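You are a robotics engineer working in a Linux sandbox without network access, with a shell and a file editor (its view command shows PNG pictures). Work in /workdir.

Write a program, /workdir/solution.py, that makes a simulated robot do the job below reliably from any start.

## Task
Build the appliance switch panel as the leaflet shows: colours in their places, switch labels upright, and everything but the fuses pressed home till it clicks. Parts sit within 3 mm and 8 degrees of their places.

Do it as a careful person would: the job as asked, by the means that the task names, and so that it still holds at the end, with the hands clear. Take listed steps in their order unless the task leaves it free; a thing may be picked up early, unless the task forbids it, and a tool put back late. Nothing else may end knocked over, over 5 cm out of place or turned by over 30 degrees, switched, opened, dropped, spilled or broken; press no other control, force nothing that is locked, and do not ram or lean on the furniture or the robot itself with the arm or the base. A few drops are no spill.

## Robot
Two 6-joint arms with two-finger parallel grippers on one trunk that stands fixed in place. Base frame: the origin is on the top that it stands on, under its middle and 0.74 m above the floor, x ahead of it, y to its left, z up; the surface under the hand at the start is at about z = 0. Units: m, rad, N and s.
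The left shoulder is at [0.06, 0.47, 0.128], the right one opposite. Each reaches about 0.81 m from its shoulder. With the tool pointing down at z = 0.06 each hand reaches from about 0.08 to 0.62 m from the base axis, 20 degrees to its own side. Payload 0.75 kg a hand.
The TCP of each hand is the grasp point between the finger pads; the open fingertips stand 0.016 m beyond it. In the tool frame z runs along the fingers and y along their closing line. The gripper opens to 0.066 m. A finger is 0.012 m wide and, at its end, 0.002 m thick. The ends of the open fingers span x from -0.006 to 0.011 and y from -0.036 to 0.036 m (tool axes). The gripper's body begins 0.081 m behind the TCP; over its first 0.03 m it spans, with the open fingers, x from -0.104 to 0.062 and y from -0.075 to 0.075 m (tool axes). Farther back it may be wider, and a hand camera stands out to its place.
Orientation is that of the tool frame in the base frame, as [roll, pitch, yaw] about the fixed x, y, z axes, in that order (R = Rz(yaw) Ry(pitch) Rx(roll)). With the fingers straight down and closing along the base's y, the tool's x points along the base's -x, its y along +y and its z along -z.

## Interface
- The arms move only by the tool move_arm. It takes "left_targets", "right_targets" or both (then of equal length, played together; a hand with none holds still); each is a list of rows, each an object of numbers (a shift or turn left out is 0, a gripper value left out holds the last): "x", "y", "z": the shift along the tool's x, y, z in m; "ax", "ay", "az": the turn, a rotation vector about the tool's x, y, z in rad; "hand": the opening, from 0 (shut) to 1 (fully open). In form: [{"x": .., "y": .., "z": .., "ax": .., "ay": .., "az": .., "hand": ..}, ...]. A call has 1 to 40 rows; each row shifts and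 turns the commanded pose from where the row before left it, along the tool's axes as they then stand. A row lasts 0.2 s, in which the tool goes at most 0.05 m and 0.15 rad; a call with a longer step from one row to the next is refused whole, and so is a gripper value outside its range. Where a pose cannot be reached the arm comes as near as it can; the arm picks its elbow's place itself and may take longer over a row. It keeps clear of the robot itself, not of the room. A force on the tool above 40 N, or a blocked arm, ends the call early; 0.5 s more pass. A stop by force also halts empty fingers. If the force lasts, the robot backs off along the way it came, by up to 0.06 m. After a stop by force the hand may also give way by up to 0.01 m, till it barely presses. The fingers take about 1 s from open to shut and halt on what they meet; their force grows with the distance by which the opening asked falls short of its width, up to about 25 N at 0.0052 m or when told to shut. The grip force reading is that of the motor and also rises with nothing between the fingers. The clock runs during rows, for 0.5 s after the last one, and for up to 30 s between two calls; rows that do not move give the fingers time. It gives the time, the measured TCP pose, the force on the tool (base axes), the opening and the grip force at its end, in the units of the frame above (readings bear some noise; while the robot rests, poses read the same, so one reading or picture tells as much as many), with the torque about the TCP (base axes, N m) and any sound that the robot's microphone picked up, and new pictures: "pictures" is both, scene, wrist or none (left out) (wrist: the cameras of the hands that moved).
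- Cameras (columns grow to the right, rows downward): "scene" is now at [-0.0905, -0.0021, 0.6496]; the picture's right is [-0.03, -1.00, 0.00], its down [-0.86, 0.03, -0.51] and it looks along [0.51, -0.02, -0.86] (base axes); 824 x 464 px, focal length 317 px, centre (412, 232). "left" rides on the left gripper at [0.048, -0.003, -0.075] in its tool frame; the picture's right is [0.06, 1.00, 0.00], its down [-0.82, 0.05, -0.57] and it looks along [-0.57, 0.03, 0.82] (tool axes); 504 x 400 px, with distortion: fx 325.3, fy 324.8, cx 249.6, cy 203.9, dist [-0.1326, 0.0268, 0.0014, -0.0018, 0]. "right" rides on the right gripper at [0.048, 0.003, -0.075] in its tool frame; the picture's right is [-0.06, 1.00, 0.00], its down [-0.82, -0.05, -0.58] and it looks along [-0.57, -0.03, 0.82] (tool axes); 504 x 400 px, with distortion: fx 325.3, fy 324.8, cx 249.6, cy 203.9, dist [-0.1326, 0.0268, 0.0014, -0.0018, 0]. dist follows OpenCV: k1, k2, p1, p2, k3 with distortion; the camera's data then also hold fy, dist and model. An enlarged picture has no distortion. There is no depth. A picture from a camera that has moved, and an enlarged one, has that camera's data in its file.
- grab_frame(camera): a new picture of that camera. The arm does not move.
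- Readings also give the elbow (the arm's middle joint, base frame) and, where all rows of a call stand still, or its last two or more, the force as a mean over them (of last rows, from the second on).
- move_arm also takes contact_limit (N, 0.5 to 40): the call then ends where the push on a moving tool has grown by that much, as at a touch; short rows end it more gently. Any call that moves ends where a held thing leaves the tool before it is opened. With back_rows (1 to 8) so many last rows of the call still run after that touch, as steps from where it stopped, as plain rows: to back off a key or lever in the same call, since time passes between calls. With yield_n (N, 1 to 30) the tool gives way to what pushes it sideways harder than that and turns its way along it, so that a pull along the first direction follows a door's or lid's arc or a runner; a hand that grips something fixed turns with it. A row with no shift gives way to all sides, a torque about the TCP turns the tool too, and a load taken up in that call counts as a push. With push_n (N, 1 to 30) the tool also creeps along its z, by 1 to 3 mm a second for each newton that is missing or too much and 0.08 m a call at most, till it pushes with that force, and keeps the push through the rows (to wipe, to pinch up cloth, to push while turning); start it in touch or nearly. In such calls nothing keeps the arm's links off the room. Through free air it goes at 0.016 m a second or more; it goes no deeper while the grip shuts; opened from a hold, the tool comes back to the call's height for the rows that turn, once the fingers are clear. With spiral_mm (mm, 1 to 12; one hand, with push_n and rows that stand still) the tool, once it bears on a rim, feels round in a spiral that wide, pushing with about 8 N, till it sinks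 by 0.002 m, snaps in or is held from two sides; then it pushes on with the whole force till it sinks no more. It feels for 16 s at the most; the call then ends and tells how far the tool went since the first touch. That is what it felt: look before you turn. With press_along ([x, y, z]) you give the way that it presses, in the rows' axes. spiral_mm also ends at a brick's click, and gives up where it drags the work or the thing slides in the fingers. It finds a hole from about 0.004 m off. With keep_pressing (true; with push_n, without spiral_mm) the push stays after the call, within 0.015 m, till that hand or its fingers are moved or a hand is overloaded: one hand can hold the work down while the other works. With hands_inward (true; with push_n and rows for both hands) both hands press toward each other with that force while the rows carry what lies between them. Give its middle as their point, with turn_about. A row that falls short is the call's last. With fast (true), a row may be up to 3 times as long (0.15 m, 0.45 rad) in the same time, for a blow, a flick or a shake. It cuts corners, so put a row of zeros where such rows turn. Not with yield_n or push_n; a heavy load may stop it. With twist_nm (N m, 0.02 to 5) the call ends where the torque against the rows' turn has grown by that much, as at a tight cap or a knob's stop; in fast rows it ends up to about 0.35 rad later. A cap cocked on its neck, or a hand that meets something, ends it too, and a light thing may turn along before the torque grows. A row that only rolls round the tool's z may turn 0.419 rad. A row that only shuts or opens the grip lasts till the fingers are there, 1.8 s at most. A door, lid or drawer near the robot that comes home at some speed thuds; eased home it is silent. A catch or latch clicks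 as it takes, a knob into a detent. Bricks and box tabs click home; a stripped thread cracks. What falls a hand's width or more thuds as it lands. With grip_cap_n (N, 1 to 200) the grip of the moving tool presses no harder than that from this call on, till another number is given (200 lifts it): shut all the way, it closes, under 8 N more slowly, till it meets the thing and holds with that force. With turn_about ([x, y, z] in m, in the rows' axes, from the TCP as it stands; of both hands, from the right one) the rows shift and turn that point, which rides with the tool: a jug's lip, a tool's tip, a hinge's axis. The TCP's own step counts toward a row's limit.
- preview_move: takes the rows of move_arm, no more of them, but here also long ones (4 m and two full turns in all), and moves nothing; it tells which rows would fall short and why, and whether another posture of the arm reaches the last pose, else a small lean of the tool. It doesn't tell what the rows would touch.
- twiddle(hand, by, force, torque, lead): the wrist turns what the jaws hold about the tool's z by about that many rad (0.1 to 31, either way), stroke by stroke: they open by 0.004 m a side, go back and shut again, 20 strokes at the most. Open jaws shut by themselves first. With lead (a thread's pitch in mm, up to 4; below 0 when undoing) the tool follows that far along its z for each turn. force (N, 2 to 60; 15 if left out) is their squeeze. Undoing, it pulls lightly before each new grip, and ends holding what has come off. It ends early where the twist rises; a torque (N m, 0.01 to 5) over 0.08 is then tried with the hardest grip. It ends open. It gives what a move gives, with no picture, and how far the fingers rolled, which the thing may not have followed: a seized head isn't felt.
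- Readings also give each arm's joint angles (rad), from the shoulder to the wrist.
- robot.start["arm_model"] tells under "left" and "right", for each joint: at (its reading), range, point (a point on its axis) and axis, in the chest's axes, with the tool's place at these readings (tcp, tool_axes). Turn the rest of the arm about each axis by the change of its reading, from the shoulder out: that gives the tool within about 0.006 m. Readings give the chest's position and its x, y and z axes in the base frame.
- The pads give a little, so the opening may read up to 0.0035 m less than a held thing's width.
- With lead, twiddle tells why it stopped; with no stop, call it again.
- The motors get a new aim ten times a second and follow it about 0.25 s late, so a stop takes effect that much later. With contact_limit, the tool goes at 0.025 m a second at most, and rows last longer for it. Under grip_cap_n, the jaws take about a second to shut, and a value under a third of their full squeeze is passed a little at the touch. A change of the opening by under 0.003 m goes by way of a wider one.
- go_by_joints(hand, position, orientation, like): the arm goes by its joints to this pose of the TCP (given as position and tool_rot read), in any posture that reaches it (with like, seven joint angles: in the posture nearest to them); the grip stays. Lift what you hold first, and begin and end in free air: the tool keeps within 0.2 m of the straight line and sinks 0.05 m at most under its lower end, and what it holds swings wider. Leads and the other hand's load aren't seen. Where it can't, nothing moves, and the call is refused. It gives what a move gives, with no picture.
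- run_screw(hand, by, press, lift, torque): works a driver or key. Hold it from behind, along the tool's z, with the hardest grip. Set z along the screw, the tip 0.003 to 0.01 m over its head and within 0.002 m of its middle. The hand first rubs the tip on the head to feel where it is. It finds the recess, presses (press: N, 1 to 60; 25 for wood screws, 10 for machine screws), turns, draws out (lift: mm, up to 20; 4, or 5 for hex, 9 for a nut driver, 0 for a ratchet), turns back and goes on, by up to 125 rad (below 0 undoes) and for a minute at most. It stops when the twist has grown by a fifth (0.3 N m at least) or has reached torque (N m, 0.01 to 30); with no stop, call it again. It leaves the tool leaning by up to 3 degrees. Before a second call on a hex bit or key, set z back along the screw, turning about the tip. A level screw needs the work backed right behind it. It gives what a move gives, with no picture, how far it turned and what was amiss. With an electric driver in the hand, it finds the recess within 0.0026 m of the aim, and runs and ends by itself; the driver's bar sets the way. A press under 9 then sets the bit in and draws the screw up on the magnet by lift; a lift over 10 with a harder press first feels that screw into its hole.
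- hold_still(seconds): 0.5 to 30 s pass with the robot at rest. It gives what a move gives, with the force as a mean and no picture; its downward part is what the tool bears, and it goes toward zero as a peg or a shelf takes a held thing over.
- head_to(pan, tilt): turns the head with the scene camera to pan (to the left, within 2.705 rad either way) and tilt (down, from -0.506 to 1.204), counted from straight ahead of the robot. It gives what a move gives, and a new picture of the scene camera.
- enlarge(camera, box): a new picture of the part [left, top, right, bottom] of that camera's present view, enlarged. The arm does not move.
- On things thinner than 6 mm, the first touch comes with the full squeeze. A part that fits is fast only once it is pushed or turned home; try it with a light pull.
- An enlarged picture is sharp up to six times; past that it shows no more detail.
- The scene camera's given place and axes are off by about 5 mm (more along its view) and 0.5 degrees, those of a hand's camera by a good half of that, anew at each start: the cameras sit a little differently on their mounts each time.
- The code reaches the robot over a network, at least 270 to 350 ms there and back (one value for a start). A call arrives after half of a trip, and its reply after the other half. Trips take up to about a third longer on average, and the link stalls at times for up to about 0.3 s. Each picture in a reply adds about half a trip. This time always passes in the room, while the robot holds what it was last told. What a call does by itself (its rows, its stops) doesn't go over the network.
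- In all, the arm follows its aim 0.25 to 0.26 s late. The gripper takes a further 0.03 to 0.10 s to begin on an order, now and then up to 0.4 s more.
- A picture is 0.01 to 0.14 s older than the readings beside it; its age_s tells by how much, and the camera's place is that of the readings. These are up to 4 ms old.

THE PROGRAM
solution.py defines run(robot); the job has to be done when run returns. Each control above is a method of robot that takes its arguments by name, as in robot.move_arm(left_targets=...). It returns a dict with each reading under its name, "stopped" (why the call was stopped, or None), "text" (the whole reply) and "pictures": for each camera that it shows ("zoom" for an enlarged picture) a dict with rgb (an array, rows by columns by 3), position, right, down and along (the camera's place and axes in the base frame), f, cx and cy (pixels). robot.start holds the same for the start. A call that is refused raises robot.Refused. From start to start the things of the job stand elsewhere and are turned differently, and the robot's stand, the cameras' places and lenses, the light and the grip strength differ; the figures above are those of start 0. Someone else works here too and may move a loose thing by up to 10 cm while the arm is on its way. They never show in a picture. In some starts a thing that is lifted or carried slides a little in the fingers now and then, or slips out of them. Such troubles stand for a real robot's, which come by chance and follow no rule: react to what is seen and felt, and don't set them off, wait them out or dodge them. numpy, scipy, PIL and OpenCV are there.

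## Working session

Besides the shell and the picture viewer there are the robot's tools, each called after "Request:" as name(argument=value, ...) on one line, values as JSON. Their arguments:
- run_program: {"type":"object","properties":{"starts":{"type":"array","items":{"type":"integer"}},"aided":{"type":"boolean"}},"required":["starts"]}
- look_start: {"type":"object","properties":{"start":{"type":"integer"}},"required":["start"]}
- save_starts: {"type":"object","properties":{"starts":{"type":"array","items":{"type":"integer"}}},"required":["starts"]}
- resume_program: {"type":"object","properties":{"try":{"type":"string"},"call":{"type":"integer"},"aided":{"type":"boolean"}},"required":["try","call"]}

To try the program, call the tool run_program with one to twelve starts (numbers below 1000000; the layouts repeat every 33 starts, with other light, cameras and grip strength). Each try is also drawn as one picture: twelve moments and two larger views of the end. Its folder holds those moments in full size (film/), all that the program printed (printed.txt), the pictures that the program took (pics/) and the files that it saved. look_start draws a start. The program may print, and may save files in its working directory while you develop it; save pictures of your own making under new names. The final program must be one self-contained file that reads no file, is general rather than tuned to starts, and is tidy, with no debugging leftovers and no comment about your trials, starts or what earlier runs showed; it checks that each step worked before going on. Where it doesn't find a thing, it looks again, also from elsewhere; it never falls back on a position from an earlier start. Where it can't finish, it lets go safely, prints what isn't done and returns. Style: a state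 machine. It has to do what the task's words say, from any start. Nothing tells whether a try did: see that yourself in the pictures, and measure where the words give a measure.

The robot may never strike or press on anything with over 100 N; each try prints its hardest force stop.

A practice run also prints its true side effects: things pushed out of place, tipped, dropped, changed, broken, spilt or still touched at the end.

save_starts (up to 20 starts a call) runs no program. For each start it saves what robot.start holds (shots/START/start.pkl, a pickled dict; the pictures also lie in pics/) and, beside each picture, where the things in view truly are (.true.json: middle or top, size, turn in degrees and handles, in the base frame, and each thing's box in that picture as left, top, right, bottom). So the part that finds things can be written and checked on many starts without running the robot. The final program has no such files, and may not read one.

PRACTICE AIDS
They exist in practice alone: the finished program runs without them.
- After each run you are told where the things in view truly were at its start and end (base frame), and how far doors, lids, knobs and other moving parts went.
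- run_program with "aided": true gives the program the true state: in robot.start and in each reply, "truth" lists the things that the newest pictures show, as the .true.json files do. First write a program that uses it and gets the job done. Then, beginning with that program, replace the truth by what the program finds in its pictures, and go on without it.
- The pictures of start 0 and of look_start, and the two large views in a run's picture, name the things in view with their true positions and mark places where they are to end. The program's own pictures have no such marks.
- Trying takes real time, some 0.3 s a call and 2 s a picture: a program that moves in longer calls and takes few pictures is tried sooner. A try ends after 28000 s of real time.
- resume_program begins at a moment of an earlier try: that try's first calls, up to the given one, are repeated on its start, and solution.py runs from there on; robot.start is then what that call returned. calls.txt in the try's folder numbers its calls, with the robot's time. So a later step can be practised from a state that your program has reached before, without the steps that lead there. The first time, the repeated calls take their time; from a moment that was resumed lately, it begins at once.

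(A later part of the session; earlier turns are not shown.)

Request:
run_program(starts=[33,34,35,36,37,38,39,41,42,43,44,45])

```text
start 33: the program ran to its end; ended at 1148 s after 411 calls; force stops 0; side effects: none; picture: runs/019_start33/film.png
truly, at the start (base frame, m): brown fuse middle [0.559, -0.363, 0.019], turned 42.0 degrees; black fuse middle [0.279, -0.433, 0.019], turned -34.0 degrees; brown fuse middle [0.329, -0.119, 0.019], turned 108.0 degrees; red fuse middle [0.541, -0.427, 0.019], turned 38.0 degrees; fuse yoke middle [0.365, 0.235, 0.018], turned -90.0 degrees; fuse cover middle [0.312, -0.306, 0.007], turned 102.0 degrees; switch yoke middle [0.285, 0.235, 0.018], turned -90.0 degrees; switch cover middle [0.549, -0.241, 0.007], turned 76.0 degrees; orange oven switch middle [0.239, 0.101, 0.02], turned 0.0 degrees; orange fuse barrel middle [0.302, 0.408, 0.021], turned -27.0 degrees; fuse cap middle [0.21, -0.103, 0.01], turned 5.0 degrees; blue fridge switch middle [0.576, 0.217, 0.02], turned 7.0 degrees; blue fuse barrel middle [0.658, 0.31, 0.021], turned -176.0 degrees; fuse cap middle [0.211, -0.407, 0.01], turned -100.0 degrees; green washer switch middle [0.369, 0.443, 0.02], turned -157.0 degrees; green fuse barrel middle [0.082, 0.123, 0.021], turned -157.0 degrees
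truly, at the end (base frame, m): fuse cover middle [0.377, 0.0, 0.059], turned 90.0 degrees; switch yoke middle [0.285, 0.235, 0.018], turned -90.0 degrees; switch cover middle [0.549, -0.241, 0.007], turned 76.0 degrees; orange oven switch middle [0.239, 0.101, 0.02], turned 0.0 degrees; orange fuse barrel middle [0.377, 0.045, 0.059], turned -77.0 degrees; fuse cap middle [0.377, 0.045, 0.086], turned 12.0 degrees; blue fridge switch middle [0.576, 0.217, 0.02], turned 7.0 degrees; blue fuse barrel middle [0.377, 0.015, 0.059], turned 134.0 degrees; fuse cap middle [0.377, -0.045, 0.086], turned -23.0 degrees; green washer switch middle [0.369, 0.443, 0.02], turned -157.0 degrees; green fuse barrel middle [0.377, -0.015, 0.059], turned -134.0 degrees; fuse cap middle [0.377, 0.015, 0.086], turned -5.0 degrees; yellow hood switch middle [0.17, 0.352, 0.02], turned -49.0 degrees; yellow fuse barrel middle [0.377, -0.045, 0.059], turned 102.0 degrees; fuse cap middle [0.377, -0.015, 0.086], turned 37.0 degrees

start 34: the program ran to its end; ended at 1741 s after 753 calls; force stops 0; side effects: none; picture: runs/019_start34/film.png
truly, at the start (base frame, m): brown fuse middle [0.208, -0.062, 0.019], turned 57.0 degrees; black fuse middle [0.205, -0.469, 0.019], turned 22.0 degrees; brown fuse middle [0.554, -0.348, 0.019], turned -23.0 degrees; red fuse middle [0.389, -0.442, 0.019], turned -14.0 degrees; fuse yoke middle [0.365, 0.135, 0.018], turned -90.0 degrees; fuse cover middle [0.378, -0.333, 0.007], turned -84.0 degrees; switch yoke middle [0.285, 0.135, 0.018], turned -90.0 degrees; switch cover middle [0.233, -0.307, 0.007], turned -105.0 degrees; orange oven switch middle [0.181, 0.114, 0.02], turned 85.0 degrees; orange fuse barrel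 middle [0.528, -0.011, 0.021], turned 106.0 degrees; fuse cap middle [0.294, -0.496, 0.01], turned 21.0 degrees; blue fridge switch middle [0.542, -0.139, 0.02], turned -150.0 degrees; blue fuse barrel middle [0.45, 0.272, 0.021], turned -32.0 degrees; fuse cap middle [0.534, -0.196, 0.01], turned 176.0 degrees; green washer switch middle [0.461, -0.136, 0.02], turned 28.0 degrees; green fuse barrel middle [0.108, 0.331, 0.021], turned -56.0 degrees
truly, at the end (base frame, m): black fuse middle [0.377, -0.085, 0.072], turned -32.0 degrees; brown fuse middle [0.377, -0.055, 0.072], turned 27.0 degrees; red fuse middle [0.377, -0.145, 0.072], turned 33.0 degrees; fuse yoke middle [0.377, -0.1, 0.056], turned -90.0 degrees; fuse cover middle [0.377, -0.1, 0.059], turned -90.0 degrees; switch yoke middle [0.285, 0.135, 0.018], turned -90.0 degrees; switch cover middle [0.233, -0.307, 0.007], turned -105.0 degrees; orange oven switch middle [0.181, 0.114, 0.02], turned 85.0 degrees; orange fuse barrel middle [0.377, -0.055, 0.059], turned 117.0 degrees; fuse cap middle [0.377, -0.115, 0.084], turned 92.0 degrees; blue fridge switch middle [0.542, -0.139, 0.02], turned -150.0 degrees; blue fuse barrel middle [0.377, -0.085, 0.059], turned -58.0 degrees; fuse cap middle [0.377, -0.145, 0.086], turned -170.0 degrees; green washer switch middle [0.461, -0.136, 0.02], turned 28.0 degrees; green fuse barrel middle [0.377, -0.115, 0.059], turned -178.0 degrees; fuse cap middle [0.377, -0.085, 0.084], turned 21.0 degrees

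start 35: the program ran to its end; ended at 1097 s after 418 calls; force stops 0; side effects: none; picture: runs/019_start35/film.png
truly, at the start (base frame, m): brown fuse middle [0.557, -0.115, 0.019], turned -73.0 degrees; black fuse middle [0.309, -0.467, 0.019], turned 170.0 degrees; brown fuse middle [0.512, 0.056, 0.019], turned -157.0 degrees; red fuse middle [0.33, -0.136, 0.019], turned -95.0 degrees; fuse yoke middle [0.364, 0.296, 0.018], turned -90.0 degrees; fuse cover middle [0.382, -0.233, 0.007], turned -87.0 degrees; switch yoke middle [0.285, 0.285, 0.018], turned -90.0 degrees; switch cover middle [0.189, -0.165, 0.007], turned 52.0 degrees; orange oven switch middle [0.5, -0.004, 0.02], turned -31.0 degrees; orange fuse barrel middle [0.485, 0.098, 0.021], turned -1.0 degrees; fuse cap middle [0.321, -0.265, 0.01], turned 122.0 degrees; blue fridge switch middle [0.493, 0.16, 0.02], turned -96.0 degrees; blue fuse barrel middle [0.275, 0.475, 0.021], turned 151.0 degrees; fuse cap middle [0.3, -0.1, 0.01], turned 83.0 degrees; green washer switch middle [0.333, 0.531, 0.02], turned -64.0 degrees; green fuse barrel middle [0.164, 0.258, 0.021], turned 125.0 degrees
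truly, at the end (base frame, m): fuse cover middle [0.377, 0.05, 0.059], turned 90.0 degrees; switch yoke middle [0.285, 0.285, 0.018], turned -90.0 degrees; switch cover middle [0.189, -0.165, 0.007], turned 52.0 degrees; orange oven switch middle [0.5, -0.004, 0.02], turned -31.0 degrees; fuse cap middle [0.377, 0.005, 0.086], turned 138.0 degrees; blue fridge switch middle [0.493, 0.16, 0.02], turned -96.0 degrees; fuse cap middle [0.377, 0.095, 0.086], turned 52.0 degrees; green washer switch middle [0.333, 0.531, 0.02], turned -64.0 degrees; green fuse barrel middle [0.377, 0.035, 0.059], turned 126.0 degrees; fuse cap middle [0.377, 0.035, 0.086], turned 166.0 degrees; yellow hood switch middle [0.157, 0.099, 0.02], turned -104.0 degrees; yellow fuse barrel middle [0.377, 0.005, 0.059], turned 78.0 degrees; fuse cap middle [0.377, 0.065, 0.086], turned -14.0 degrees

start 36: the program ran to its end; ended at 1121 s after 443 calls; force stops 0; side effects: none; picture: runs/019_start36/film.png
truly, at the start (base frame, m): brown fuse middle [0.315, -0.263, 0.019], turned 172.0 degrees; black fuse middle [0.436, -0.08, 0.019], turned 139.0 degrees; brown fuse middle [0.548, -0.301, 0.019], turned 80.0 degrees; red fuse middle [0.501, -0.273, 0.019], turned 134.0 degrees; fuse yoke middle [0.362, 0.122, 0.018], turned -91.0 degrees; fuse cover middle [0.367, -0.333, 0.007], turned 92.0 degrees; switch yoke middle [0.295, 0.148, 0.018], turned -90.0 degrees; switch cover middle [0.221, -0.38, 0.007], turned -8.0 degrees; orange oven switch middle [0.469, 0.4, 0.02], turned -84.0 degrees; orange fuse barrel middle [0.118, 0.248, 0.021], turned -101.0 degrees; fuse cap middle [0.514, -0.465, 0.01], turned -20.0 degrees; blue fridge switch middle [0.467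, 0.041, 0.02], turned -83.0 degrees; blue fuse barrel middle [0.494, 0.22, 0.021], turned 145.0 degrees; fuse cap middle [0.362, -0.533, 0.01], turned 39.0 degrees; green washer switch middle [0.533, -0.049, 0.02], turned 49.0 degrees; green fuse barrel middle [0.205, 0.013, 0.021], turned -137.0 degrees
truly, at the end (base frame, m): fuse cover middle [0.377, -0.1, 0.059], turned 90.0 degrees; switch yoke middle [0.295, 0.148, 0.018], turned -90.0 degrees; switch cover middle [0.221, -0.38, 0.007], turned -8.0 degrees; orange oven switch middle [0.469, 0.4, 0.02], turned -84.0 degrees; orange fuse barrel middle [0.377, -0.055, 0.059], turned -167.0 degrees; fuse cap middle [0.377, -0.055, 0.086], turned 47.0 degrees; blue fridge switch middle [0.467, 0.041, 0.02], turned -83.0 degrees; blue fuse barrel middle [0.377, -0.085, 0.059], turned 111.0 degrees; fuse cap middle [0.377, -0.085, 0.084], turned 127.0 degrees; green washer switch middle [0.533, -0.049, 0.02], turned 49.0 degrees; green fuse barrel middle [0.377, -0.115, 0.059], turned -154.0 degrees; fuse cap middle [0.377, -0.115, 0.086], turned 150.0 degrees; yellow hood switch middle [0.538, 0.06, 0.02], turned -23.0 degrees; yellow fuse barrel middle [0.377, -0.145, 0.059], turned 107.0 degrees; fuse cap middle [0.377, -0.145, 0.084], turned -79.0 degrees

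start 37: the program ran to its end; ended at 1050 s after 388 calls; force stops 0; side effects: none; picture: runs/019_start37/film.png
truly, at the start (base frame, m): brown fuse middle [0.437, -0.179, 0.019], turned -142.0 degrees; black fuse middle [0.397, -0.23, 0.019], turned -107.0 degrees; brown fuse middle [0.266, -0.411, 0.019], turned -100.0 degrees; red fuse middle [0.402, -0.342, 0.019], turned -50.0 degrees; fuse yoke middle [0.247, 0.184, 0.018], turned -91.0 degrees; fuse cover middle [0.491, -0.437, 0.007], turned 72.0 degrees; switch yoke middle [0.185, 0.185, 0.018], turned -90.0 degrees; switch cover middle [0.076, -0.275, 0.007], turned 140.0 degrees; orange oven switch middle [0.342, -0.085, 0.02], turned 3.0 degrees; orange fuse barrel middle [0.388, 0.216, 0.021], turned -96.0 degrees; fuse cap middle [0.209, -0.302, 0.01], turned 65.0 degrees; blue fridge switch middle [0.366, 0.309, 0.02], turned -76.0 degrees; blue fuse barrel middle [0.24, 0.413, 0.021], turned 14.0 degrees; fuse cap middle [0.387, -0.186, 0.01], turned -116.0 degrees; green washer switch middle [0.408, 0.028, 0.02], turned -56.0 degrees; green fuse barrel middle [0.241, 0.334, 0.021], turned -44.0 degrees
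truly, at the end (base frame, m): black fuse middle [0.277, -0.035, 0.072], turned -116.0 degrees; brown fuse middle [0.277, -0.065, 0.072], turned -58.0 degrees; red fuse middle [0.277, -0.094, 0.072], turned -4.0 degrees; fuse yoke middle [0.277, -0.05, 0.056], turned -90.0 degrees; fuse cover middle [0.277, -0.05, 0.059], turned 90.0 degrees; switch yoke middle [0.185, 0.185, 0.018], turned -90.0 degrees; switch cover middle [0.076, -0.275, 0.007], turned 140.0 degrees; orange oven switch middle [0.342, -0.085, 0.02], turned 3.0 degrees; fuse cap middle [0.277, -0.095, 0.086], turned 92.0 degrees; blue fridge switch middle [0.366, 0.309, 0.02], turned -76.0 degrees; fuse cap middle [0.277, -0.035, 0.084], turned -92.0 degrees; green washer switch middle [0.408, 0.028, 0.02], turned -56.0 degrees; green fuse barrel middle [0.277, -0.065, 0.059], turned -153.0 degrees; fuse cap middle [0.277, -0.065, 0.086], turned 148.0 degrees; yellow hood switch middle [0.066, 0.094, 0.02], turned -85.0 degrees; yellow fuse barrel middle [0.277, -0.095, 0.059], turned -60.0 degrees

start 38: the program ran to its end; ended at 1970 s after 820 calls; force stops 0; side effects: none; picture: runs/019_start38/film.png
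truly, at the start (base frame, m): brown fuse middle [0.185, -0.274, 0.019], turned 118.0 degrees; black fuse middle [0.147, -0.257, 0.019], turned -62.0 degrees; brown fuse middle [0.159, -0.366, 0.019], turned 130.0 degrees; red fuse middle [0.538, -0.171, 0.019], turned 78.0 degrees; fuse yoke middle [0.365, 0.135, 0.018], turned -90.0 degrees; fuse cover middle [0.192, -0.567, 0.007], turned 94.0 degrees; switch yoke middle [0.285, 0.135, 0.018], turned -90.0 degrees; switch cover middle [0.334, -0.28, 0.007], turned -34.0 degrees; orange oven switch middle [0.189, 0.266, 0.02], turned 16.0 degrees; orange fuse barrel middle [0.193, 0.054, 0.021], turned 27.0 degrees; fuse cap middle [0.074, -0.248, 0.01], turned -132.0 degrees; blue fridge switch middle [0.469, 0.029, 0.02], turned -57.0 degrees; blue fuse barrel middle [0.516, 0.109, 0.021], turned 68.0 degrees; fuse cap middle [0.29, -0.413, 0.01], turned 61.0 degrees; green washer switch middle [0.654, 0.266, 0.02], turned -51.0 degrees; green fuse barrel middle [0.123, 0.181, 0.021], turned 85.0 degrees
truly, at the end (base frame, m): brown fuse middle [0.377, -0.055, 0.072], turned 113.0 degrees; black fuse middle [0.377, -0.085, 0.072], turned -127.0 degrees; brown fuse middle [0.377, -0.115, 0.072], turned 32.0 degrees; red fuse middle [0.377, -0.145, 0.072], turned 96.0 degrees; fuse yoke middle [0.377, -0.1, 0.056], turned -90.0 degrees; fuse cover middle [0.192, -0.567, 0.007], turned 94.0 degrees; switch yoke middle [0.285, 0.135, 0.018], turned -90.0 degrees; switch cover middle [0.377, -0.099, 0.059], turned 90.0 degrees; orange oven switch middle [0.189, 0.266, 0.02], turned 16.0 degrees; orange fuse barrel middle [0.377, -0.055, 0.059], turned 17.0 degrees; fuse cap middle [0.074, -0.248, 0.01],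 turned -132.0 degrees; blue fridge switch middle [0.469, 0.029, 0.02], turned -57.0 degrees; blue fuse barrel middle [0.377, -0.085, 0.059], turned 49.0 degrees; fuse cap middle [0.29, -0.413, 0.01], turned 61.0 degrees; green washer switch middle [0.654, 0.266, 0.02], turned -51.0 degrees; green fuse barrel middle [0.377, -0.115, 0.059], turned 59.0 degrees
Traceback (most recent call last):
  File "solution.py", line 2255, in run
    try: fn(robot)
         ~~^^^^^^^
  File "solution.py", line 2146, in run
    Job(robot).run()
    ~~~~~~~~~~~~~~^^
  File "solution.py", line 1707, in run
    state = state()
  File "solution.py", line 2359, in finish
    self.station.park(B.arm)
                      ^^^^^
AttributeError: 'Lab' object has no attribute 'arm'

start 39: the program ran to its end; ended at 1061 s after 407 calls; force stops 0; side effects: none; picture: runs/019_start39/film.png
truly, at the start (base frame, m): brown fuse middle [0.425, -0.256, 0.019], turned -175.0 degrees; black fuse middle [0.351, -0.256, 0.019], turned 74.0 degrees; brown fuse middle [0.214, -0.585, 0.019], turned -163.0 degrees; red fuse middle [0.311, -0.512, 0.019], turned -63.0 degrees; fuse yoke middle [0.315, 0.135, 0.018], turned -90.0 degrees; fuse cover middle [0.283, -0.39, 0.007], turned 83.0 degrees; switch yoke middle [0.235, 0.135, 0.018], turned -90.0 degrees; switch cover middle [0.14, -0.3, 0.007], turned 112.0 degrees; orange oven switch middle [0.498, -0.225, 0.02], turned 110.0 degrees; orange fuse barrel middle [0.424, -0.11, 0.021], turned -49.0 degrees; fuse cap middle [0.272, -0.504, 0.01], turned -96.0 degrees; blue fridge switch middle [0.109, -0.117, 0.02], turned 147.0 degrees; blue fuse barrel middle [0.26, 0.254, 0.021], turned -101.0 degrees; fuse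 cap middle [0.554, -0.516, 0.01], turned 40.0 degrees; green washer switch middle [0.372, 0.296, 0.02], turned 151.0 degrees; green fuse barrel middle [0.432, 0.281, 0.021], turned -93.0 degrees
truly, at the end (base frame, m): brown fuse middle [0.327, -0.055, 0.072], turned -142.0 degrees; black fuse middle [0.327, -0.084, 0.072], turned 107.0 degrees; brown fuse middle [0.327, -0.114, 0.072], turned -79.0 degrees; red fuse middle [0.327, -0.145, 0.072], turned -11.0 degrees; fuse yoke middle [0.327, -0.1, 0.056], turned -90.0 degrees; fuse cover middle [0.327, -0.1, 0.059], turned 90.0 degrees; switch yoke middle [0.235, 0.135, 0.018], turned -90.0 degrees; switch cover middle [0.14, -0.3, 0.007], turned 112.0 degrees; orange oven switch middle [0.498, -0.225, 0.02], turned 110.0 degrees; fuse cap middle [0.327, -0.115, 0.086], turned -3.0 degrees; blue fridge switch middle [0.109, -0.117, 0.02], turned 147.0 degrees; blue fuse barrel middle [0.327, -0.085, 0.059], turned -118.0 degrees; fuse cap middle [0.327, -0.055, 0.084], turned 102.0 degrees; green washer switch middle [0.372, 0.296, 0.02], turned 151.0 degrees; green fuse barrel middle [0.327, -0.115, 0.059], turned -150.0 degrees; fuse cap middle [0.327, -0.145, 0.086], turned -158.0 degrees

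start 41: the program ran to its end; ended at 1190 s after 385 calls; force stops 0; side effects: none; picture: runs/019_start41/film.png
truly, at the start (base frame, m): brown fuse middle [0.336, -0.218, 0.019], turned 147.0 degrees; black fuse middle [0.286, 0.026, 0.019], turned 40.0 degrees; brown fuse middle [0.546, -0.186, 0.019], turned -21.0 degrees; red fuse middle [0.438, -0.147, 0.019], turned -69.0 degrees; fuse yoke middle [0.365, 0.135, 0.018], turned -90.0 degrees; fuse cover middle [0.439, -0.563, 0.007], turned 8.0 degrees; switch yoke middle [0.285, 0.135, 0.018], turned -90.0 degrees; switch cover middle [0.328, -0.347, 0.007], turned 74.0 degrees; orange oven switch middle [0.432, 0.071, 0.02], turned -162.0 degrees; orange fuse barrel middle [0.278, 0.308, 0.021], turned -55.0 degrees; fuse cap middle [0.269, -0.554, 0.01], turned 83.0 degrees; blue fridge switch middle [0.461, 0.22, 0.02], turned 147.0 degrees; blue fuse barrel middle [0.214, 0.121, 0.021], turned -140.0 degrees; fuse cap middle [0.086, -0.216, 0.01], turned -42.0 degrees; green washer switch middle [0.452, 0.131, 0.02], turned 159.0 degrees; green fuse barrel middle [0.451, 0.399, 0.021], turned 113.0 degrees
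truly, at the end (base frame, m): brown fuse middle [0.336, -0.218, 0.019], turned 147.0 degrees; fuse cover middle [0.377, -0.1, 0.059], turned 90.0 degrees; switch yoke middle [0.285, 0.135, 0.018], turned -90.0 degrees; switch cover middle [0.328, -0.347, 0.007], turned 74.0 degrees; orange oven switch middle [0.432, 0.071, 0.02], turned -162.0 degrees; orange fuse barrel middle [0.377, -0.055, 0.059], turned -77.0 degrees; fuse cap middle [0.269, -0.554, 0.01], turned 83.0 degrees; blue fridge switch middle [0.461, 0.22, 0.02], turned 147.0 degrees; blue fuse barrel middle [0.377, -0.085, 0.059], turned -130.0 degrees; fuse cap middle [0.086, -0.216, 0.01], turned -42.0 degrees; green washer switch middle [0.452, 0.131, 0.02], turned 159.0 degrees; green fuse barrel middle [0.377, -0.115, 0.059], turned 73.0 degrees; fuse cap middle [0.466, -0.186, 0.01], turned 45.0 degrees; yellow hood switch middle [0.159, -0.104, 0.02], turned 128.0 degrees; yellow fuse barrel middle [0.377, -0.145, 0.059], turned 120.0 degrees; fuse cap middle [0.316, -0.56, 0.01], turned 151.0 degrees
Traceback (most recent call last):
  File "solution.py", line 2255, in run
    try: fn(robot)
         ~~^^^^^^^
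  File "solution.py", line 2146, in run
    Job(robot).run()
    ~~~~~~~~~~~~~~^^
  File "solution.py", line 1707, in run
    state = state()
  File "solution.py", line 2359, in finish
    self.station.park(B.arm)
                      ^^^^^
AttributeError: 'Lab' object has no attribute 'arm'

start 42: the program ran to its end; ended at 1685 s after 745 calls; force stops 0; side effects: none; picture: runs/019_start42/film.png
truly, at the start (base frame, m): brown fuse middle [0.437, -0.515, 0.019], turned 163.0 degrees; black fuse middle [0.273, -0.22, 0.019], turned 119.0 degrees; brown fuse middle [0.538, -0.363, 0.019], turned 106.0 degrees; red fuse middle [0.213, -0.13, 0.019], turned -37.0 degrees; fuse yoke middle [0.366, 0.185, 0.018], turned -94.0 degrees; fuse cover middle [0.376, -0.304, 0.007], turned -95.0 degrees; switch yoke middle [0.285, 0.185, 0.018], turned -90.0 degrees; switch cover middle [0.289, -0.337, 0.007], turned 85.0 degrees; orange oven switch middle [0.468, 0.122, 0.02], turned -119.0 degrees; orange fuse barrel middle [0.398, 0.3, 0.021], turned -100.0 degrees; fuse cap middle [0.599, -0.495, 0.01], turned 170.0 degrees; blue fridge switch middle [0.485, -0.01, 0.02], turned -68.0 degrees; blue fuse barrel middle [0.221, 0.228, 0.021], turned -18.0 degrees; fuse cap middle [0.464, -0.417, 0.01], turned -2.0 degrees; green washer switch middle [0.298, 0.353, 0.02], turned -125.0 degrees; green fuse barrel middle [0.509, 0.18, 0.021], turned -90.0 degrees
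truly, at the end (base frame, m): brown fuse middle [0.377, -0.065, 0.072], turned -138.0 degrees; black fuse middle [0.377, -0.035, 0.072], turned 81.0 degrees; brown fuse middle [0.377, -0.005, 0.072], turned 133.0 degrees; fuse yoke middle [0.377, -0.05, 0.056], turned -90.0 degrees; fuse cover middle [0.377, -0.05, 0.059], turned -90.0 degrees; switch yoke middle [0.285, 0.185, 0.018], turned -90.0 degrees; switch cover middle [0.289, -0.337, 0.007], turned 85.0 degrees; orange oven switch middle [0.468, 0.122, 0.02], turned -119.0 degrees; fuse cap middle [0.377, -0.005, 0.086], turned -129.0 degrees; blue fridge switch middle [0.485, -0.01, 0.02], turned -68.0 degrees; fuse cap middle [0.377, -0.035, 0.086], turned 63.0 degrees; green washer switch middle [0.298, 0.353, 0.02], turned -125.0 degrees; green fuse barrel middle [0.377, -0.065, 0.059], turned -110.0 degrees; fuse cap middle [0.377, -0.095, 0.084], turned -111.0 degrees; yellow hood switch middle [0.38, 0.419, 0.02], turned -143.0 degrees; yellow fuse barrel middle [0.377, -0.095, 0.059], turned -166.0 degrees

start 43: the program ran to its end; ended at 1197 s after 456 calls; force stops 0; side effects: none; picture: runs/019_start43/film.png
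truly, at the start (base frame, m): brown fuse middle [0.144, -0.06, 0.019], turned 72.0 degrees; black fuse middle [0.265, -0.485, 0.019], turned 150.0 degrees; brown fuse middle [0.115, -0.185, 0.019], turned 124.0 degrees; red fuse middle [0.266, -0.406, 0.019], turned -136.0 degrees; fuse yoke middle [0.315, 0.085, 0.018], turned -90.0 degrees; fuse cover middle [0.327, -0.554, 0.007], turned -88.0 degrees; switch yoke middle [0.235, 0.085, 0.018], turned -90.0 degrees; switch cover middle [0.053, -0.321, 0.007], turned 136.0 degrees; orange oven switch middle [0.307, 0.262, 0.02], turned -79.0 degrees; orange fuse barrel middle [0.483, 0.044, 0.021], turned -177.0 degrees; fuse cap middle [0.408, -0.225, 0.01], turned -155.0 degrees; blue fridge switch middle [0.137, 0.258, 0.02], turned -16.0 degrees; blue fuse barrel middle [0.436, -0.037, 0.021], turned 169.0 degrees; fuse cap middle [0.445, -0.558, 0.01], turned -153.0 degrees; green washer switch middle [0.268, 0.321, 0.02], turned -148.0 degrees; green fuse barrel middle [0.51, 0.253, 0.021], turned -8.0 degrees
truly, at the end (base frame, m): brown fuse middle [0.327, -0.105, 0.072], turned 41.0 degrees; black fuse middle [0.327, -0.135, 0.072], turned -176.0 degrees; red fuse middle [0.327, -0.195, 0.072], turned -101.0 degrees; fuse cover middle [0.327, -0.15, 0.059], turned 90.0 degrees; switch yoke middle [0.235, 0.085, 0.018], turned -90.0 degrees; switch cover middle [0.053, -0.321, 0.007], turned 136.0 degrees; orange oven switch middle [0.307, 0.262, 0.02], turned -79.0 degrees; fuse cap middle [0.327, -0.195, 0.084], turned -80.0 degrees; blue fridge switch middle [0.137, 0.258, 0.02], turned -16.0 degrees; fuse cap middle [0.327, -0.105, 0.086], turned -76.0 degrees; green washer switch middle [0.268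, 0.321, 0.02], turned -148.0 degrees; fuse cap middle [0.327, -0.135, 0.084], turned -63.0 degrees; yellow hood switch middle [0.093, 0.026, 0.02], turned -134.0 degrees; yellow fuse barrel middle [0.327, -0.195, 0.059], turned -16.0 degrees; fuse cap middle [0.327, -0.165, 0.084], turned -159.0 degrees

start 44: the program ran to its end; ended at 1155 s after 443 calls; force stops 0; side effects: none; picture: runs/019_start44/film.png
truly, at the start (base frame, m): brown fuse middle [0.226, -0.248, 0.019], turned 155.0 degrees; black fuse middle [0.307, -0.506, 0.019], turned -111.0 degrees; brown fuse middle [0.227, -0.305, 0.019], turned 166.0 degrees; red fuse middle [0.36, -0.203, 0.019], turned 88.0 degrees; fuse yoke middle [0.265, 0.135, 0.018], turned -90.0 degrees; fuse cover middle [0.476, -0.34, 0.007], turned 88.0 degrees; switch yoke middle [0.185, 0.135, 0.018], turned -90.0 degrees; switch cover middle [0.038, -0.182, 0.007], turned 21.0 degrees; orange oven switch middle [0.314, 0.343, 0.02], turned -56.0 degrees; orange fuse barrel middle [0.343, 0.145, 0.021], turned 57.0 degrees; fuse cap middle [0.203, -0.6, 0.01], turned -6.0 degrees; blue fridge switch middle [0.354, -0.063, 0.02], turned -176.0 degrees; blue fuse barrel middle [0.458, 0.309, 0.021], turned 84.0 degrees; fuse cap middle [0.177, -0.291, 0.01], turned -54.0 degrees; green washer switch middle [0.346, 0.035, 0.02], turned -125.0 degrees; green fuse barrel middle [0.153, 0.297, 0.021], turned 2.0 degrees
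truly, at the end (base frame, m): black fuse middle [0.277, -0.085, 0.072], turned -38.0 degrees; brown fuse middle [0.277, -0.055, 0.072], turned -177.0 degrees; red fuse middle [0.277, -0.145, 0.072], turned 100.0 degrees; fuse yoke middle [0.277, -0.1, 0.056], turned -90.0 degrees; fuse cover middle [0.277, -0.1, 0.059], turned 90.0 degrees; switch yoke middle [0.185, 0.135, 0.018], turned -90.0 degrees; switch cover middle [0.038, -0.182, 0.007], turned 21.0 degrees; orange oven switch middle [0.314, 0.343, 0.02], turned -56.0 degrees; fuse cap middle [0.277, -0.115, 0.084], turned 118.0 degrees; blue fridge switch middle [0.354, -0.063, 0.02], turned -176.0 degrees; blue fuse barrel middle [0.277, -0.085, 0.059], turned 33.0 degrees; fuse cap middle [0.277, -0.085, 0.084], turned -40.0 degrees; green washer switch middle [0.346, 0.035, 0.02], turned -125.0 degrees; green fuse barrel middle [0.277, -0.115, 0.059], turned -123.0 degrees; fuse cap middle [0.277, -0.145, 0.086], turned 114.0 degrees; yellow hood switch middle [0.401, -0.164, 0.02], turned -67.0 degrees

start 45: the program ran to its end; ended at 1053 s after 392 calls; force stops 0; side effects: none; picture: runs/019_start45/film.png
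truly, at the start (base frame, m): brown fuse middle [0.525, -0.165, 0.019], turned -58.0 degrees; black fuse middle [0.491, 0.008, 0.019], turned 4.0 degrees; brown fuse middle [0.311, -0.282, 0.019], turned 118.0 degrees; red fuse middle [0.216, -0.035, 0.019], turned -46.0 degrees; fuse yoke middle [0.365, 0.235, 0.018], turned -90.0 degrees; fuse cover middle [0.633, -0.314, 0.007], turned 80.0 degrees; switch yoke middle [0.285, 0.235, 0.018], turned -90.0 degrees; switch cover middle [0.137, -0.282, 0.007], turned -67.0 degrees; orange oven switch middle [0.488, 0.084, 0.02], turned -91.0 degrees; orange fuse barrel middle [0.453, 0.312, 0.021], turned 43.0 degrees; fuse cap middle [0.324, -0.122, 0.01], turned 92.0 degrees; blue fridge switch middle [0.292, 0.378, 0.02], turned 97.0 degrees; blue fuse barrel middle [0.452, 0.448, 0.021], turned 81.0 degrees; fuse cap middle [0.365, -0.187, 0.01], turned -174.0 degrees; green washer switch middle [0.39, 0.428, 0.02], turned 29.0 degrees; green fuse barrel middle [0.071, 0.229, 0.021], turned 179.0 degrees
truly, at the end (base frame, m): fuse cover middle [0.377, 0.0, 0.059], turned 90.0 degrees; switch yoke middle [0.285, 0.235, 0.018], turned -90.0 degrees; switch cover middle [0.137, -0.282, 0.007], turned -67.0 degrees; orange oven switch middle [0.488, 0.084, 0.02], turned -91.0 degrees; orange fuse barrel middle [0.377, 0.045, 0.059], turned -9.0 degrees; fuse cap middle [0.377, -0.045, 0.086], turned 62.0 degrees; blue fridge switch middle [0.292, 0.378, 0.02], turned 97.0 degrees; blue fuse barrel middle [0.377, 0.015, 0.059], turned 16.0 degrees; fuse cap middle [0.377, 0.015, 0.084], turned -158.0 degrees; green washer switch middle [0.39, 0.428, 0.02], turned 29.0 degrees; green fuse barrel middle [0.377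, -0.015, 0.059], turned -149.0 degrees; fuse cap middle [0.377, -0.015, 0.084], turned -106.0 degrees; yellow hood switch middle [0.265, 0.45, 0.02], turned 48.0 degrees; yellow fuse barrel middle [0.377, -0.045, 0.059], turned 166.0 degrees; fuse cap middle [0.377, 0.045, 0.084], turned -18.0 degrees
```

```bash
cd /workdir; for r in runs/019_*; do echo $r; grep -E '## (cap -?[0-9]|net|pending|STOP)' $r/log.txt | cut -c1-110; done; grep -A40 '## saved' runs/019_start33/log.txt | grep -v '!!' | cut -c1-200 | head -30
```

```text
runs/019_start33
[378] ## net 0
[384] ## cap 15 left tilt 15 first 7 split 0 open 1 at 7.0 S1 P0 
[391] ## cap -15 right tilt 15 first 7 split 0 open 1 at 7.0 S1 P0 
[398] ## cap 45 left tilt 10 first 7 split 0 open 1 at 7.0 S1 P0 
[409] ## cap -45 right tilt 10 first 7 split 0 open 1 at 13.0 S1 P0 
runs/019_start34
[720] ## net -1
[727] ## cap 15 right tilt 5 first 10 split 0 open 1 at 13.0 S1 P0 
[738] ## cap -15 right tilt 5 first 10 split 0 open 1 at 17.5 S1 P1 
[744] ## cap 45 right tilt 10 first 10 split 0 open 1 at 10.0 S1 P0 
[751] ## cap -45 right tilt 5 first 10 split 0 open 1 at 11.5 S1 P0 
runs/019_start35
[381] ## net 0
[391] ## cap 15 left tilt 5 first 7 split 1 open 1 at 10.0 S1 P0 
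[400] ## cap -15 left tilt 10 first 7 split 1 open 1 at 8.5 S1 P0 
[409] ## cap 45 left tilt 5 first 7 split 1 open 1 at 8.5 S1 P0 
[416] ## cap -45 left tilt 15 first 7 split 1 open 1 at 7.0 S1 P0 
runs/019_start36
[390] ## net -1
[402] ## cap 15 right tilt 5 first 10 split 1 open 1 at 13.0 S1 P1 
[419] ## cap -15 right tilt 5 first 10 split 1 open 1 at 17.5 S0 P0 
[426] ## cap 45 right tilt 10 first 10 split 1 open 1 at 10.0 S1 P0 
[441] ## cap -45 right tilt 5 first 10 split 1 open 1 at 16.0 S1 P0 
runs/019_start37
[347] ## net 0
[356] ## cap 15 right tilt 5 first 7 split 0 open 1 at 13.0 S1 P0 
[366] ## cap -15 right tilt 5 first 7 split 0 open 1 at 10.0 S1 P0 
[377] ## cap 45 right tilt 5 first 7 split 0 open 1 at 11.5 S1 P0 
[386] ## cap -45 right tilt 5 first 7 split 0 open 1 at 11.5 S1 P0 
runs/019_start38
[819] ## pending ['brown fuse for place 3', 'black cap for place 1', 'black cap for place 2', 'black cap for p
[820] ## net -1
runs/019_start39
[358] ## net 0
[368] ## cap 15 right tilt 5 first 7 split 1 open 1 at 10.0 S1 P0 
[377] ## cap -15 right tilt 5 first 7 split 1 open 1 at 8.5 S1 P0 
[394] ## cap 45 right tilt 5 first 7 split 1 open 1 at 13.0 S1 P0 
[405] ## cap -45 right tilt 5 first 7 split 1 open 1 at 10.0 S1 P0 
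runs/019_start41
[384] ## pending ['brown fuse for place 3', 'black cap for place 1', 'black cap for place 2', 'black cap for p
[385] ## net 0
runs/019_start42
[708] ## net -2
[715] ## cap 15 right tilt 10 first 7 split 0 open 1 at 7.0 S2 P0 
[727] ## cap -15 right tilt 5 first 7 split 0 open 1 at 16.0 S1 P1 
[733] ## cap 45 right tilt 15 first 7 split 0 open 1 at 7.0 S1 P0 
[743] ## cap -45 right tilt 5 first 7 split 0 open 1 at 10.0 S1 P1 
runs/019_start43
[420] ## net 0
[429] ## cap 15 right tilt 5 first 10 split 0 open 1 at 16.0 S1 P1 
[439] ## cap -15 right tilt 5 first 10 split 0 open 1 at 16.0 S1 P0 
[445] ## cap 45 right tilt 5 first 10 split 0 open 1 at 10.0 S1 P0 
[454] ## cap -45 right tilt 5 first 10 split 0 open 1 at 14.5 S1 P1 
runs/019_start44
[382] ## net 0
[398] ## cap 15 right tilt 5 first 7 split 1 open 1 at 14.5 S1 P0 
[415] ## cap -15 right tilt 5 first 7 split 1 open 1 at 14.5 S1 P0 
[432] ## cap 45 right tilt 5 first 7 split 1 open 1 at 14.5 S1 P0 
[441] ## cap -45 right tilt 5 first 7 split 1 open 1 at 7.0 S1 P0 
runs/019_start45
[345] ## net 0
[356] ## cap 15 left tilt 15 first 10 split 1 open 1 at 13.0 S1 P1 
[368] ## cap -15 right tilt 15 first 10 split 1 open 1 at 13.0 S1 P0 
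[382] ## cap 45 left tilt 10 first 10 split 1 open 1 at 14.5 S1 P1 
[390] ## cap -45 right tilt 10 first 10 split 1 open 1 at 10.0 S1 P0 
[378] ## saved state.pkl call 378
[378] ## net 0
[383]    hover drift[0.61 -0.86 2.29] miss[-0.20 0.21 -2.19]
[384]    tap 7.0N  snap end [-0.05 0.46 -0.48]
[384] ## cap 15 left tilt 15 first 7 split 0 open 1 at 7.0 S1 P0 
[390]    hover drift[-0.60 0.92 2.10] miss[0.98 -0.23 -1.64]
[391]    tap 7.0N  snap end [-0.69 -0.63 2.12]
[391] ## cap -15 right tilt 15 first 7 split 0 open 1 at 7.0 S1 P0 
[397]    hover drift[-0.04 -1.18 1.90] miss[0.10 -0.08 -1.92]
[398]    tap 7.0N  snap end [-0.18 0.38 0.90]
[398] ## cap 45 left tilt 10 first 7 split 0 open 1 at 7.0 S1 P0 
[404]    hover drift[-0.46 0.26 1.71] miss[0.94 1.08 -0.73]
[405]    tap 7.0N   end [-0.18 0.36 2.71]
[406]    tap 8.5N   end [0.36 0.68 2.42]
[407]    tap 10.0N   end [-0.66 -1.32 -2.73]
[408]    tap 11.5N   end [-0.51 -0.17 -0.49]
[409]    tap 13.0N  snap end [0.30 0.10 1.30]
[409] ## cap -45 right tilt 10 first 7 split 0 open 1 at 13.0 S1 P0 
```

```bash
cd /workdir; cat runs/017_start14/printed.txt | cut -c1-300 | head; for k in 35 39 44 45; do echo $k; grep -A80 '## saved' runs/019_start$k/log.txt | grep -E 'tap|## cap' | cut -c1-120; done
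```

```text
The panel is built.
35
[387]    tap 7.0N  F[-0.  0.  3.] moved[-0.91 0.54] h0.6 ;  end [-0.19 -0.03 4.70]
[389]    tap 8.5N  F[-0.  0.  5.] moved[-0.39 0.68] h0.6 ;  end [0.22 -0.20 -3.00]
[391]    tap 10.0N  F[-0. -1.  8.] moved[-0.22 0.72] h0.7 ; snap end [0.57 -0.73 0.50]
[391] ## cap 15 left tilt 5 first 7 split 1 open 1 at 10.0 S1 P0 
[398]    tap 7.0N  F[-1.  2.  2.] moved[-0.52 0.65] h-0.1 ;  end [-0.12 0.39 3.11]
[400]    tap 8.5N  F[0. 0. 5.] moved[-0.75 0.81] h-0.4 ; snap end [0.08 -0.07 -3.40]
[400] ## cap -15 left tilt 10 first 7 split 1 open 1 at 8.5 S1 P0 
[407]    tap 7.0N  F[-2.  2.  0.] moved[-0.37 0.37] h1.2 ;  end [0.03 -0.16 3.50]
[409]    tap 8.5N  F[0. 1. 2.] moved[-0.42 0.86] h0.2 ; snap end [0.72 -0.44 -0.00]
[409] ## cap 45 left tilt 5 first 7 split 1 open 1 at 8.5 S1 P0 
[416]    tap 7.0N  F[-1.  0.  5.] moved[-0.04 0.95] h0.4 ; snap end [0.66 0.19 0.41]
[416] ## cap -45 left tilt 15 first 7 split 1 open 1 at 7.0 S1 P0 
39
[364]    tap 7.0N  F[-1. -1.  2.] moved[-0.65 -0.44] h2.0 ;  end [0.57 0.93 1.80]
[366]    tap 8.5N  F[-1. -1.  2.] moved[-0.53 -1.17] h0.6 ;  end [-0.44 -0.67 -0.60]
[368]    tap 10.0N  F[-0. -0.  7.] moved[-0.39 0.00] h0.2 ; snap end [-0.02 0.27 -1.60]
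[368] ## cap 15 right tilt 5 first 7 split 1 open 1 at 10.0 S1 P0 
[375]    tap 7.0N  F[ 0. -0.  0.] moved[-0.17 -0.70] h2.8 ;  end [0.18 -0.79 2.81]
[377]    tap 8.5N  F[-0. -0.  5.] moved[-0.83 -0.07] h0.4 ; snap end [-0.22 -0.24 -0.30]
[377] ## cap -15 right tilt 5 first 7 split 1 open 1 at 8.5 S1 P0 
[386]    tap 7.0N  F[ 0. -0.  7.] moved[0.87 -0.26] h0.4 ;  end [0.29 -1.12 -1.40]
[388]    tap 8.5N  F[-0.  0.  7.] moved[0.29 0.74] h0.3 ;  end [0.74 1.82 -0.30]
[390]    tap 10.0N  F[-1. -2.  8.] moved[-0.87 -1.41] h0.1 ;  end [-0.29 -0.72 0.41]
[392]    tap 11.5N  F[-0. -2.  9.] moved[-0.67 -1.07] h-0.1 ;  end [0.12 -0.91 0.81]
[394]    tap 13.0N snap F[ 2.  3. 13.] moved[-1.12 -0.19] h-0.9 ;  end [0.63 -1.01 -1.81]
[394] ## cap 45 right tilt 5 first 7 split 1 open 1 at 13.0 S1 P0 
[401]    tap 7.0N  F[-1.  0.  1.] moved[-0.37 -0.32] h0.8 ;  end [0.08 0.77 4.10]
[403]    tap 8.5N  F[1. 0. 2.] moved[-0.77 -0.87] h0.9 ;  end [0.12 0.09 0.80]
[405]    tap 10.0N  F[0. 1. 5.] moved[-0.53 -2.04] h0.0 ; snap end [0.70 -0.71 -1.20]
[405] ## cap -45 right tilt 5 first 7 split 1 open 1 at 10.0 S1 P0 
44
[388]    tap 7.0N  F[-0. -0.  2.] moved[-0.56 -0.49] h1.0 ;  end [0.08 -0.39 3.04]
[390]    tap 8.5N  F[ 1. -0.  5.] moved[-0.43 -0.53] h0.1 ;  end [-0.23 -0.23 -0.71]
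[392]    tap 10.0N  F[-1. -1.  6.] moved[-0.79 -1.08] h0.0 ;  end [0.39 -0.06 -0.02]
[394]    tap 11.5N  F[-0.  1. 10.] moved[-0.60 -0.46] h-0.1 ;  end [-0.53 0.20 -0.30]
[396]    tap 13.0N  F[ 1. -1. 10.] moved[-0.07 -0.56] h-0.1 ;  end [0.43 0.34 0.21]
[398]    tap 14.5N  F[-0. -1. 10.] moved[-1.01 -1.72] h-0.3 ; snap end [0.32 -0.29 -0.29]
[398] ## cap 15 right tilt 5 first 7 split 1 open 1 at 14.5 S1 P0 
[405]    tap 7.0N  F[-1. -2.  2.] moved[-0.63 -0.47] h0.2 ;  end [0.19 0.07 3.25]
[407]    tap 8.5N  F[-0. -2.  4.] moved[-1.04 -0.87] h0.1 ;  end [-0.55 -0.25 0.17]
[409]    tap 10.0N  F[-0. -0.  6.] moved[-0.49 -0.81] h-0.1 ;  end [0.31 -0.22 -0.80]
[411]    tap 11.5N  F[-0.  0.  9.] moved[-0.31 -0.62] h-0.1 ;  end [0.24 0.46 1.11]
[413]    tap 13.0N  F[-2. -2.  8.] moved[-1.14 -2.04] h-0.5 ;  end [-0.12 -0.87 -0.71]
[415]    tap 14.5N snap F[-2. -2. 11.] moved[-0.93 -0.94] h-1.2 ;  end [0.27 0.58 -1.02]
[415] ## cap -15 right tilt 5 first 7 split 1 open 1 at 14.5 S1 P0 
[422]    tap 7.0N  F[ 1. -2.  4.] moved[-0.07 -0.95] h0.1 ;  end [0.69 -0.00 1.34]
[424]    tap 8.5N  F[ 0. -2.  6.] moved[-0.77 -0.63] h-0.1 ;  end [-0.64 -0.13 -0.21]
[426]    tap 10.0N  F[ 0. -1.  7.] moved[-0.45 -0.42] h0.2 ;  end [-0.18 -0.21 0.71]
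[428]    tap 11.5N  F[-0.  0. 11.] moved[-0.70 -0.78] h-0.7 ;  end [-0.47 -0.17 -1.73]
[430]    tap 13.0N  F[ 1. -2.  9.] moved[-0.73 -1.01] h-0.3 ;  end [0.62 0.55 0.01]
[432]    tap 14.5N snap F[-2. -2. 10.] moved[-0.67 -1.50] h-1.0 ;  end [-0.32 -0.87 0.28]
[432] ## cap 45 right tilt 5 first 7 split 1 open 1 at 14.5 S1 P0 
[441]    tap 7.0N  F[-1.  0.  4.] moved[-0.49 -0.69] h0.3 ; snap end [-0.32 0.38 4.15]
[441] ## cap -45 right tilt 5 first 7 split 1 open 1 at 7.0 S1 P0 
45
[352]    tap 10.0N  F[-1.  1.  7.] moved[-0.36 0.84] h-0.2 ;  end [0.25 -0.59 -3.26]
[354]    tap 11.5N  F[-1.  1.  7.] moved[-0.43 1.66] h-0.3 ;  end [-0.25 0.73 2.77]
[356]    tap 13.0N snap+pop F[-2.  2.  8.] moved[-0.73 1.50] h-1.2 ;  end [-0.32 0.17 0.39]
[356] ## cap 15 left tilt 15 first 10 split 1 open 1 at 13.0 S1 P1 
[364]    tap 10.0N  F[-0. -1.  6.] moved[-1.58 -1.52] h0.1 ;  end [-1.29 -0.22 2.09]
[366]    tap 11.5N  F[-3. -3.  4.] moved[-0.73 -1.53] h0.1 ;  end [0.34 -0.22 1.91]
[368]    tap 13.0N  F[ 2.  1. 10.] moved[-0.66 -0.67] h-0.1 ; snap end [0.25 0.41 -2.11]
[368] ## cap -15 right tilt 15 first 10 split 1 open 1 at 13.0 S1 P0 
[376]    tap 10.0N  F[-3.  3.  5.] moved[-0.70 1.25] h-0.0 ;  end [-0.33 -0.02 0.90]
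[378]    tap 11.5N  F[-1.  0.  8.] moved[-1.09 0.85] h-0.5 ;  end [-0.63 0.08 -0.10]
[380]    tap 13.0N  F[ 2. -2. 10.] moved[-0.33 0.13] h-0.3 ;  end [-0.19 -0.40 -1.20]
[382]    tap 14.5N snap+pop F[-1. -0. 13.] moved[-0.19 1.20] h-1.3 ;  end [0.40 0.46 -0.18]
[382] ## cap 45 left tilt 10 first 10 split 1 open 1 at 14.5 S1 P1 
[390]    tap 10.0N  F[-0.  1.  6.] moved[-0.89 -1.08] h0.3 ; snap end [0.12 0.23 0.40]
[390] ## cap -45 right tilt 10 first 10 split 1 open 1 at 10.0 S1 P0 
```

```bash
cd /workdir; sed -n 378,392p runs/019_start35/calls.txt | cut -c1-150; grep '## saved' runs/019_start{35,44,43,45,37}/log.txt; ls runs/019_start35/film | head -20; python3 -c "
from PIL import Image
for r in ('017_start14','019_start35'): print(Image.open(f'/workdir/runs/{r}/film.png').size)"
```

```text
378 958.7 s move_arm
379 961.0 s move_arm
380 962.6 s move_arm
381 964.1 s hold_still
382 972.3 s move_arm
383 975.4 s move_arm
384 976.4 s move_arm
385 991.2 s hold_still
386 993.0 s move_arm
387 994.6 s move_arm
388 996.2 s move_arm
389 997.9 s move_arm
390 999.5 s move_arm
391 1001.1 s move_arm
392 1002.6 s move_arm
runs/019_start35/log.txt:[381] ## saved state.pkl call 381
runs/019_start44/log.txt:[382] ## saved state.pkl call 382
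runs/019_start43/log.txt:[420] ## saved state.pkl call 420
runs/019_start45/log.txt:[345] ## saved state.pkl call 345
runs/019_start37/log.txt:[347] ## saved state.pkl call 347
00_0s.png
01_35s.png
02_70s.png
03_127s.png
04_195s.png
05_255s.png
06_353s.png
07_440s.png
08_610s.png
09_854s.png
10_947s.png
11_1097s.png
(1280, 1000)
(1280, 1000)
```

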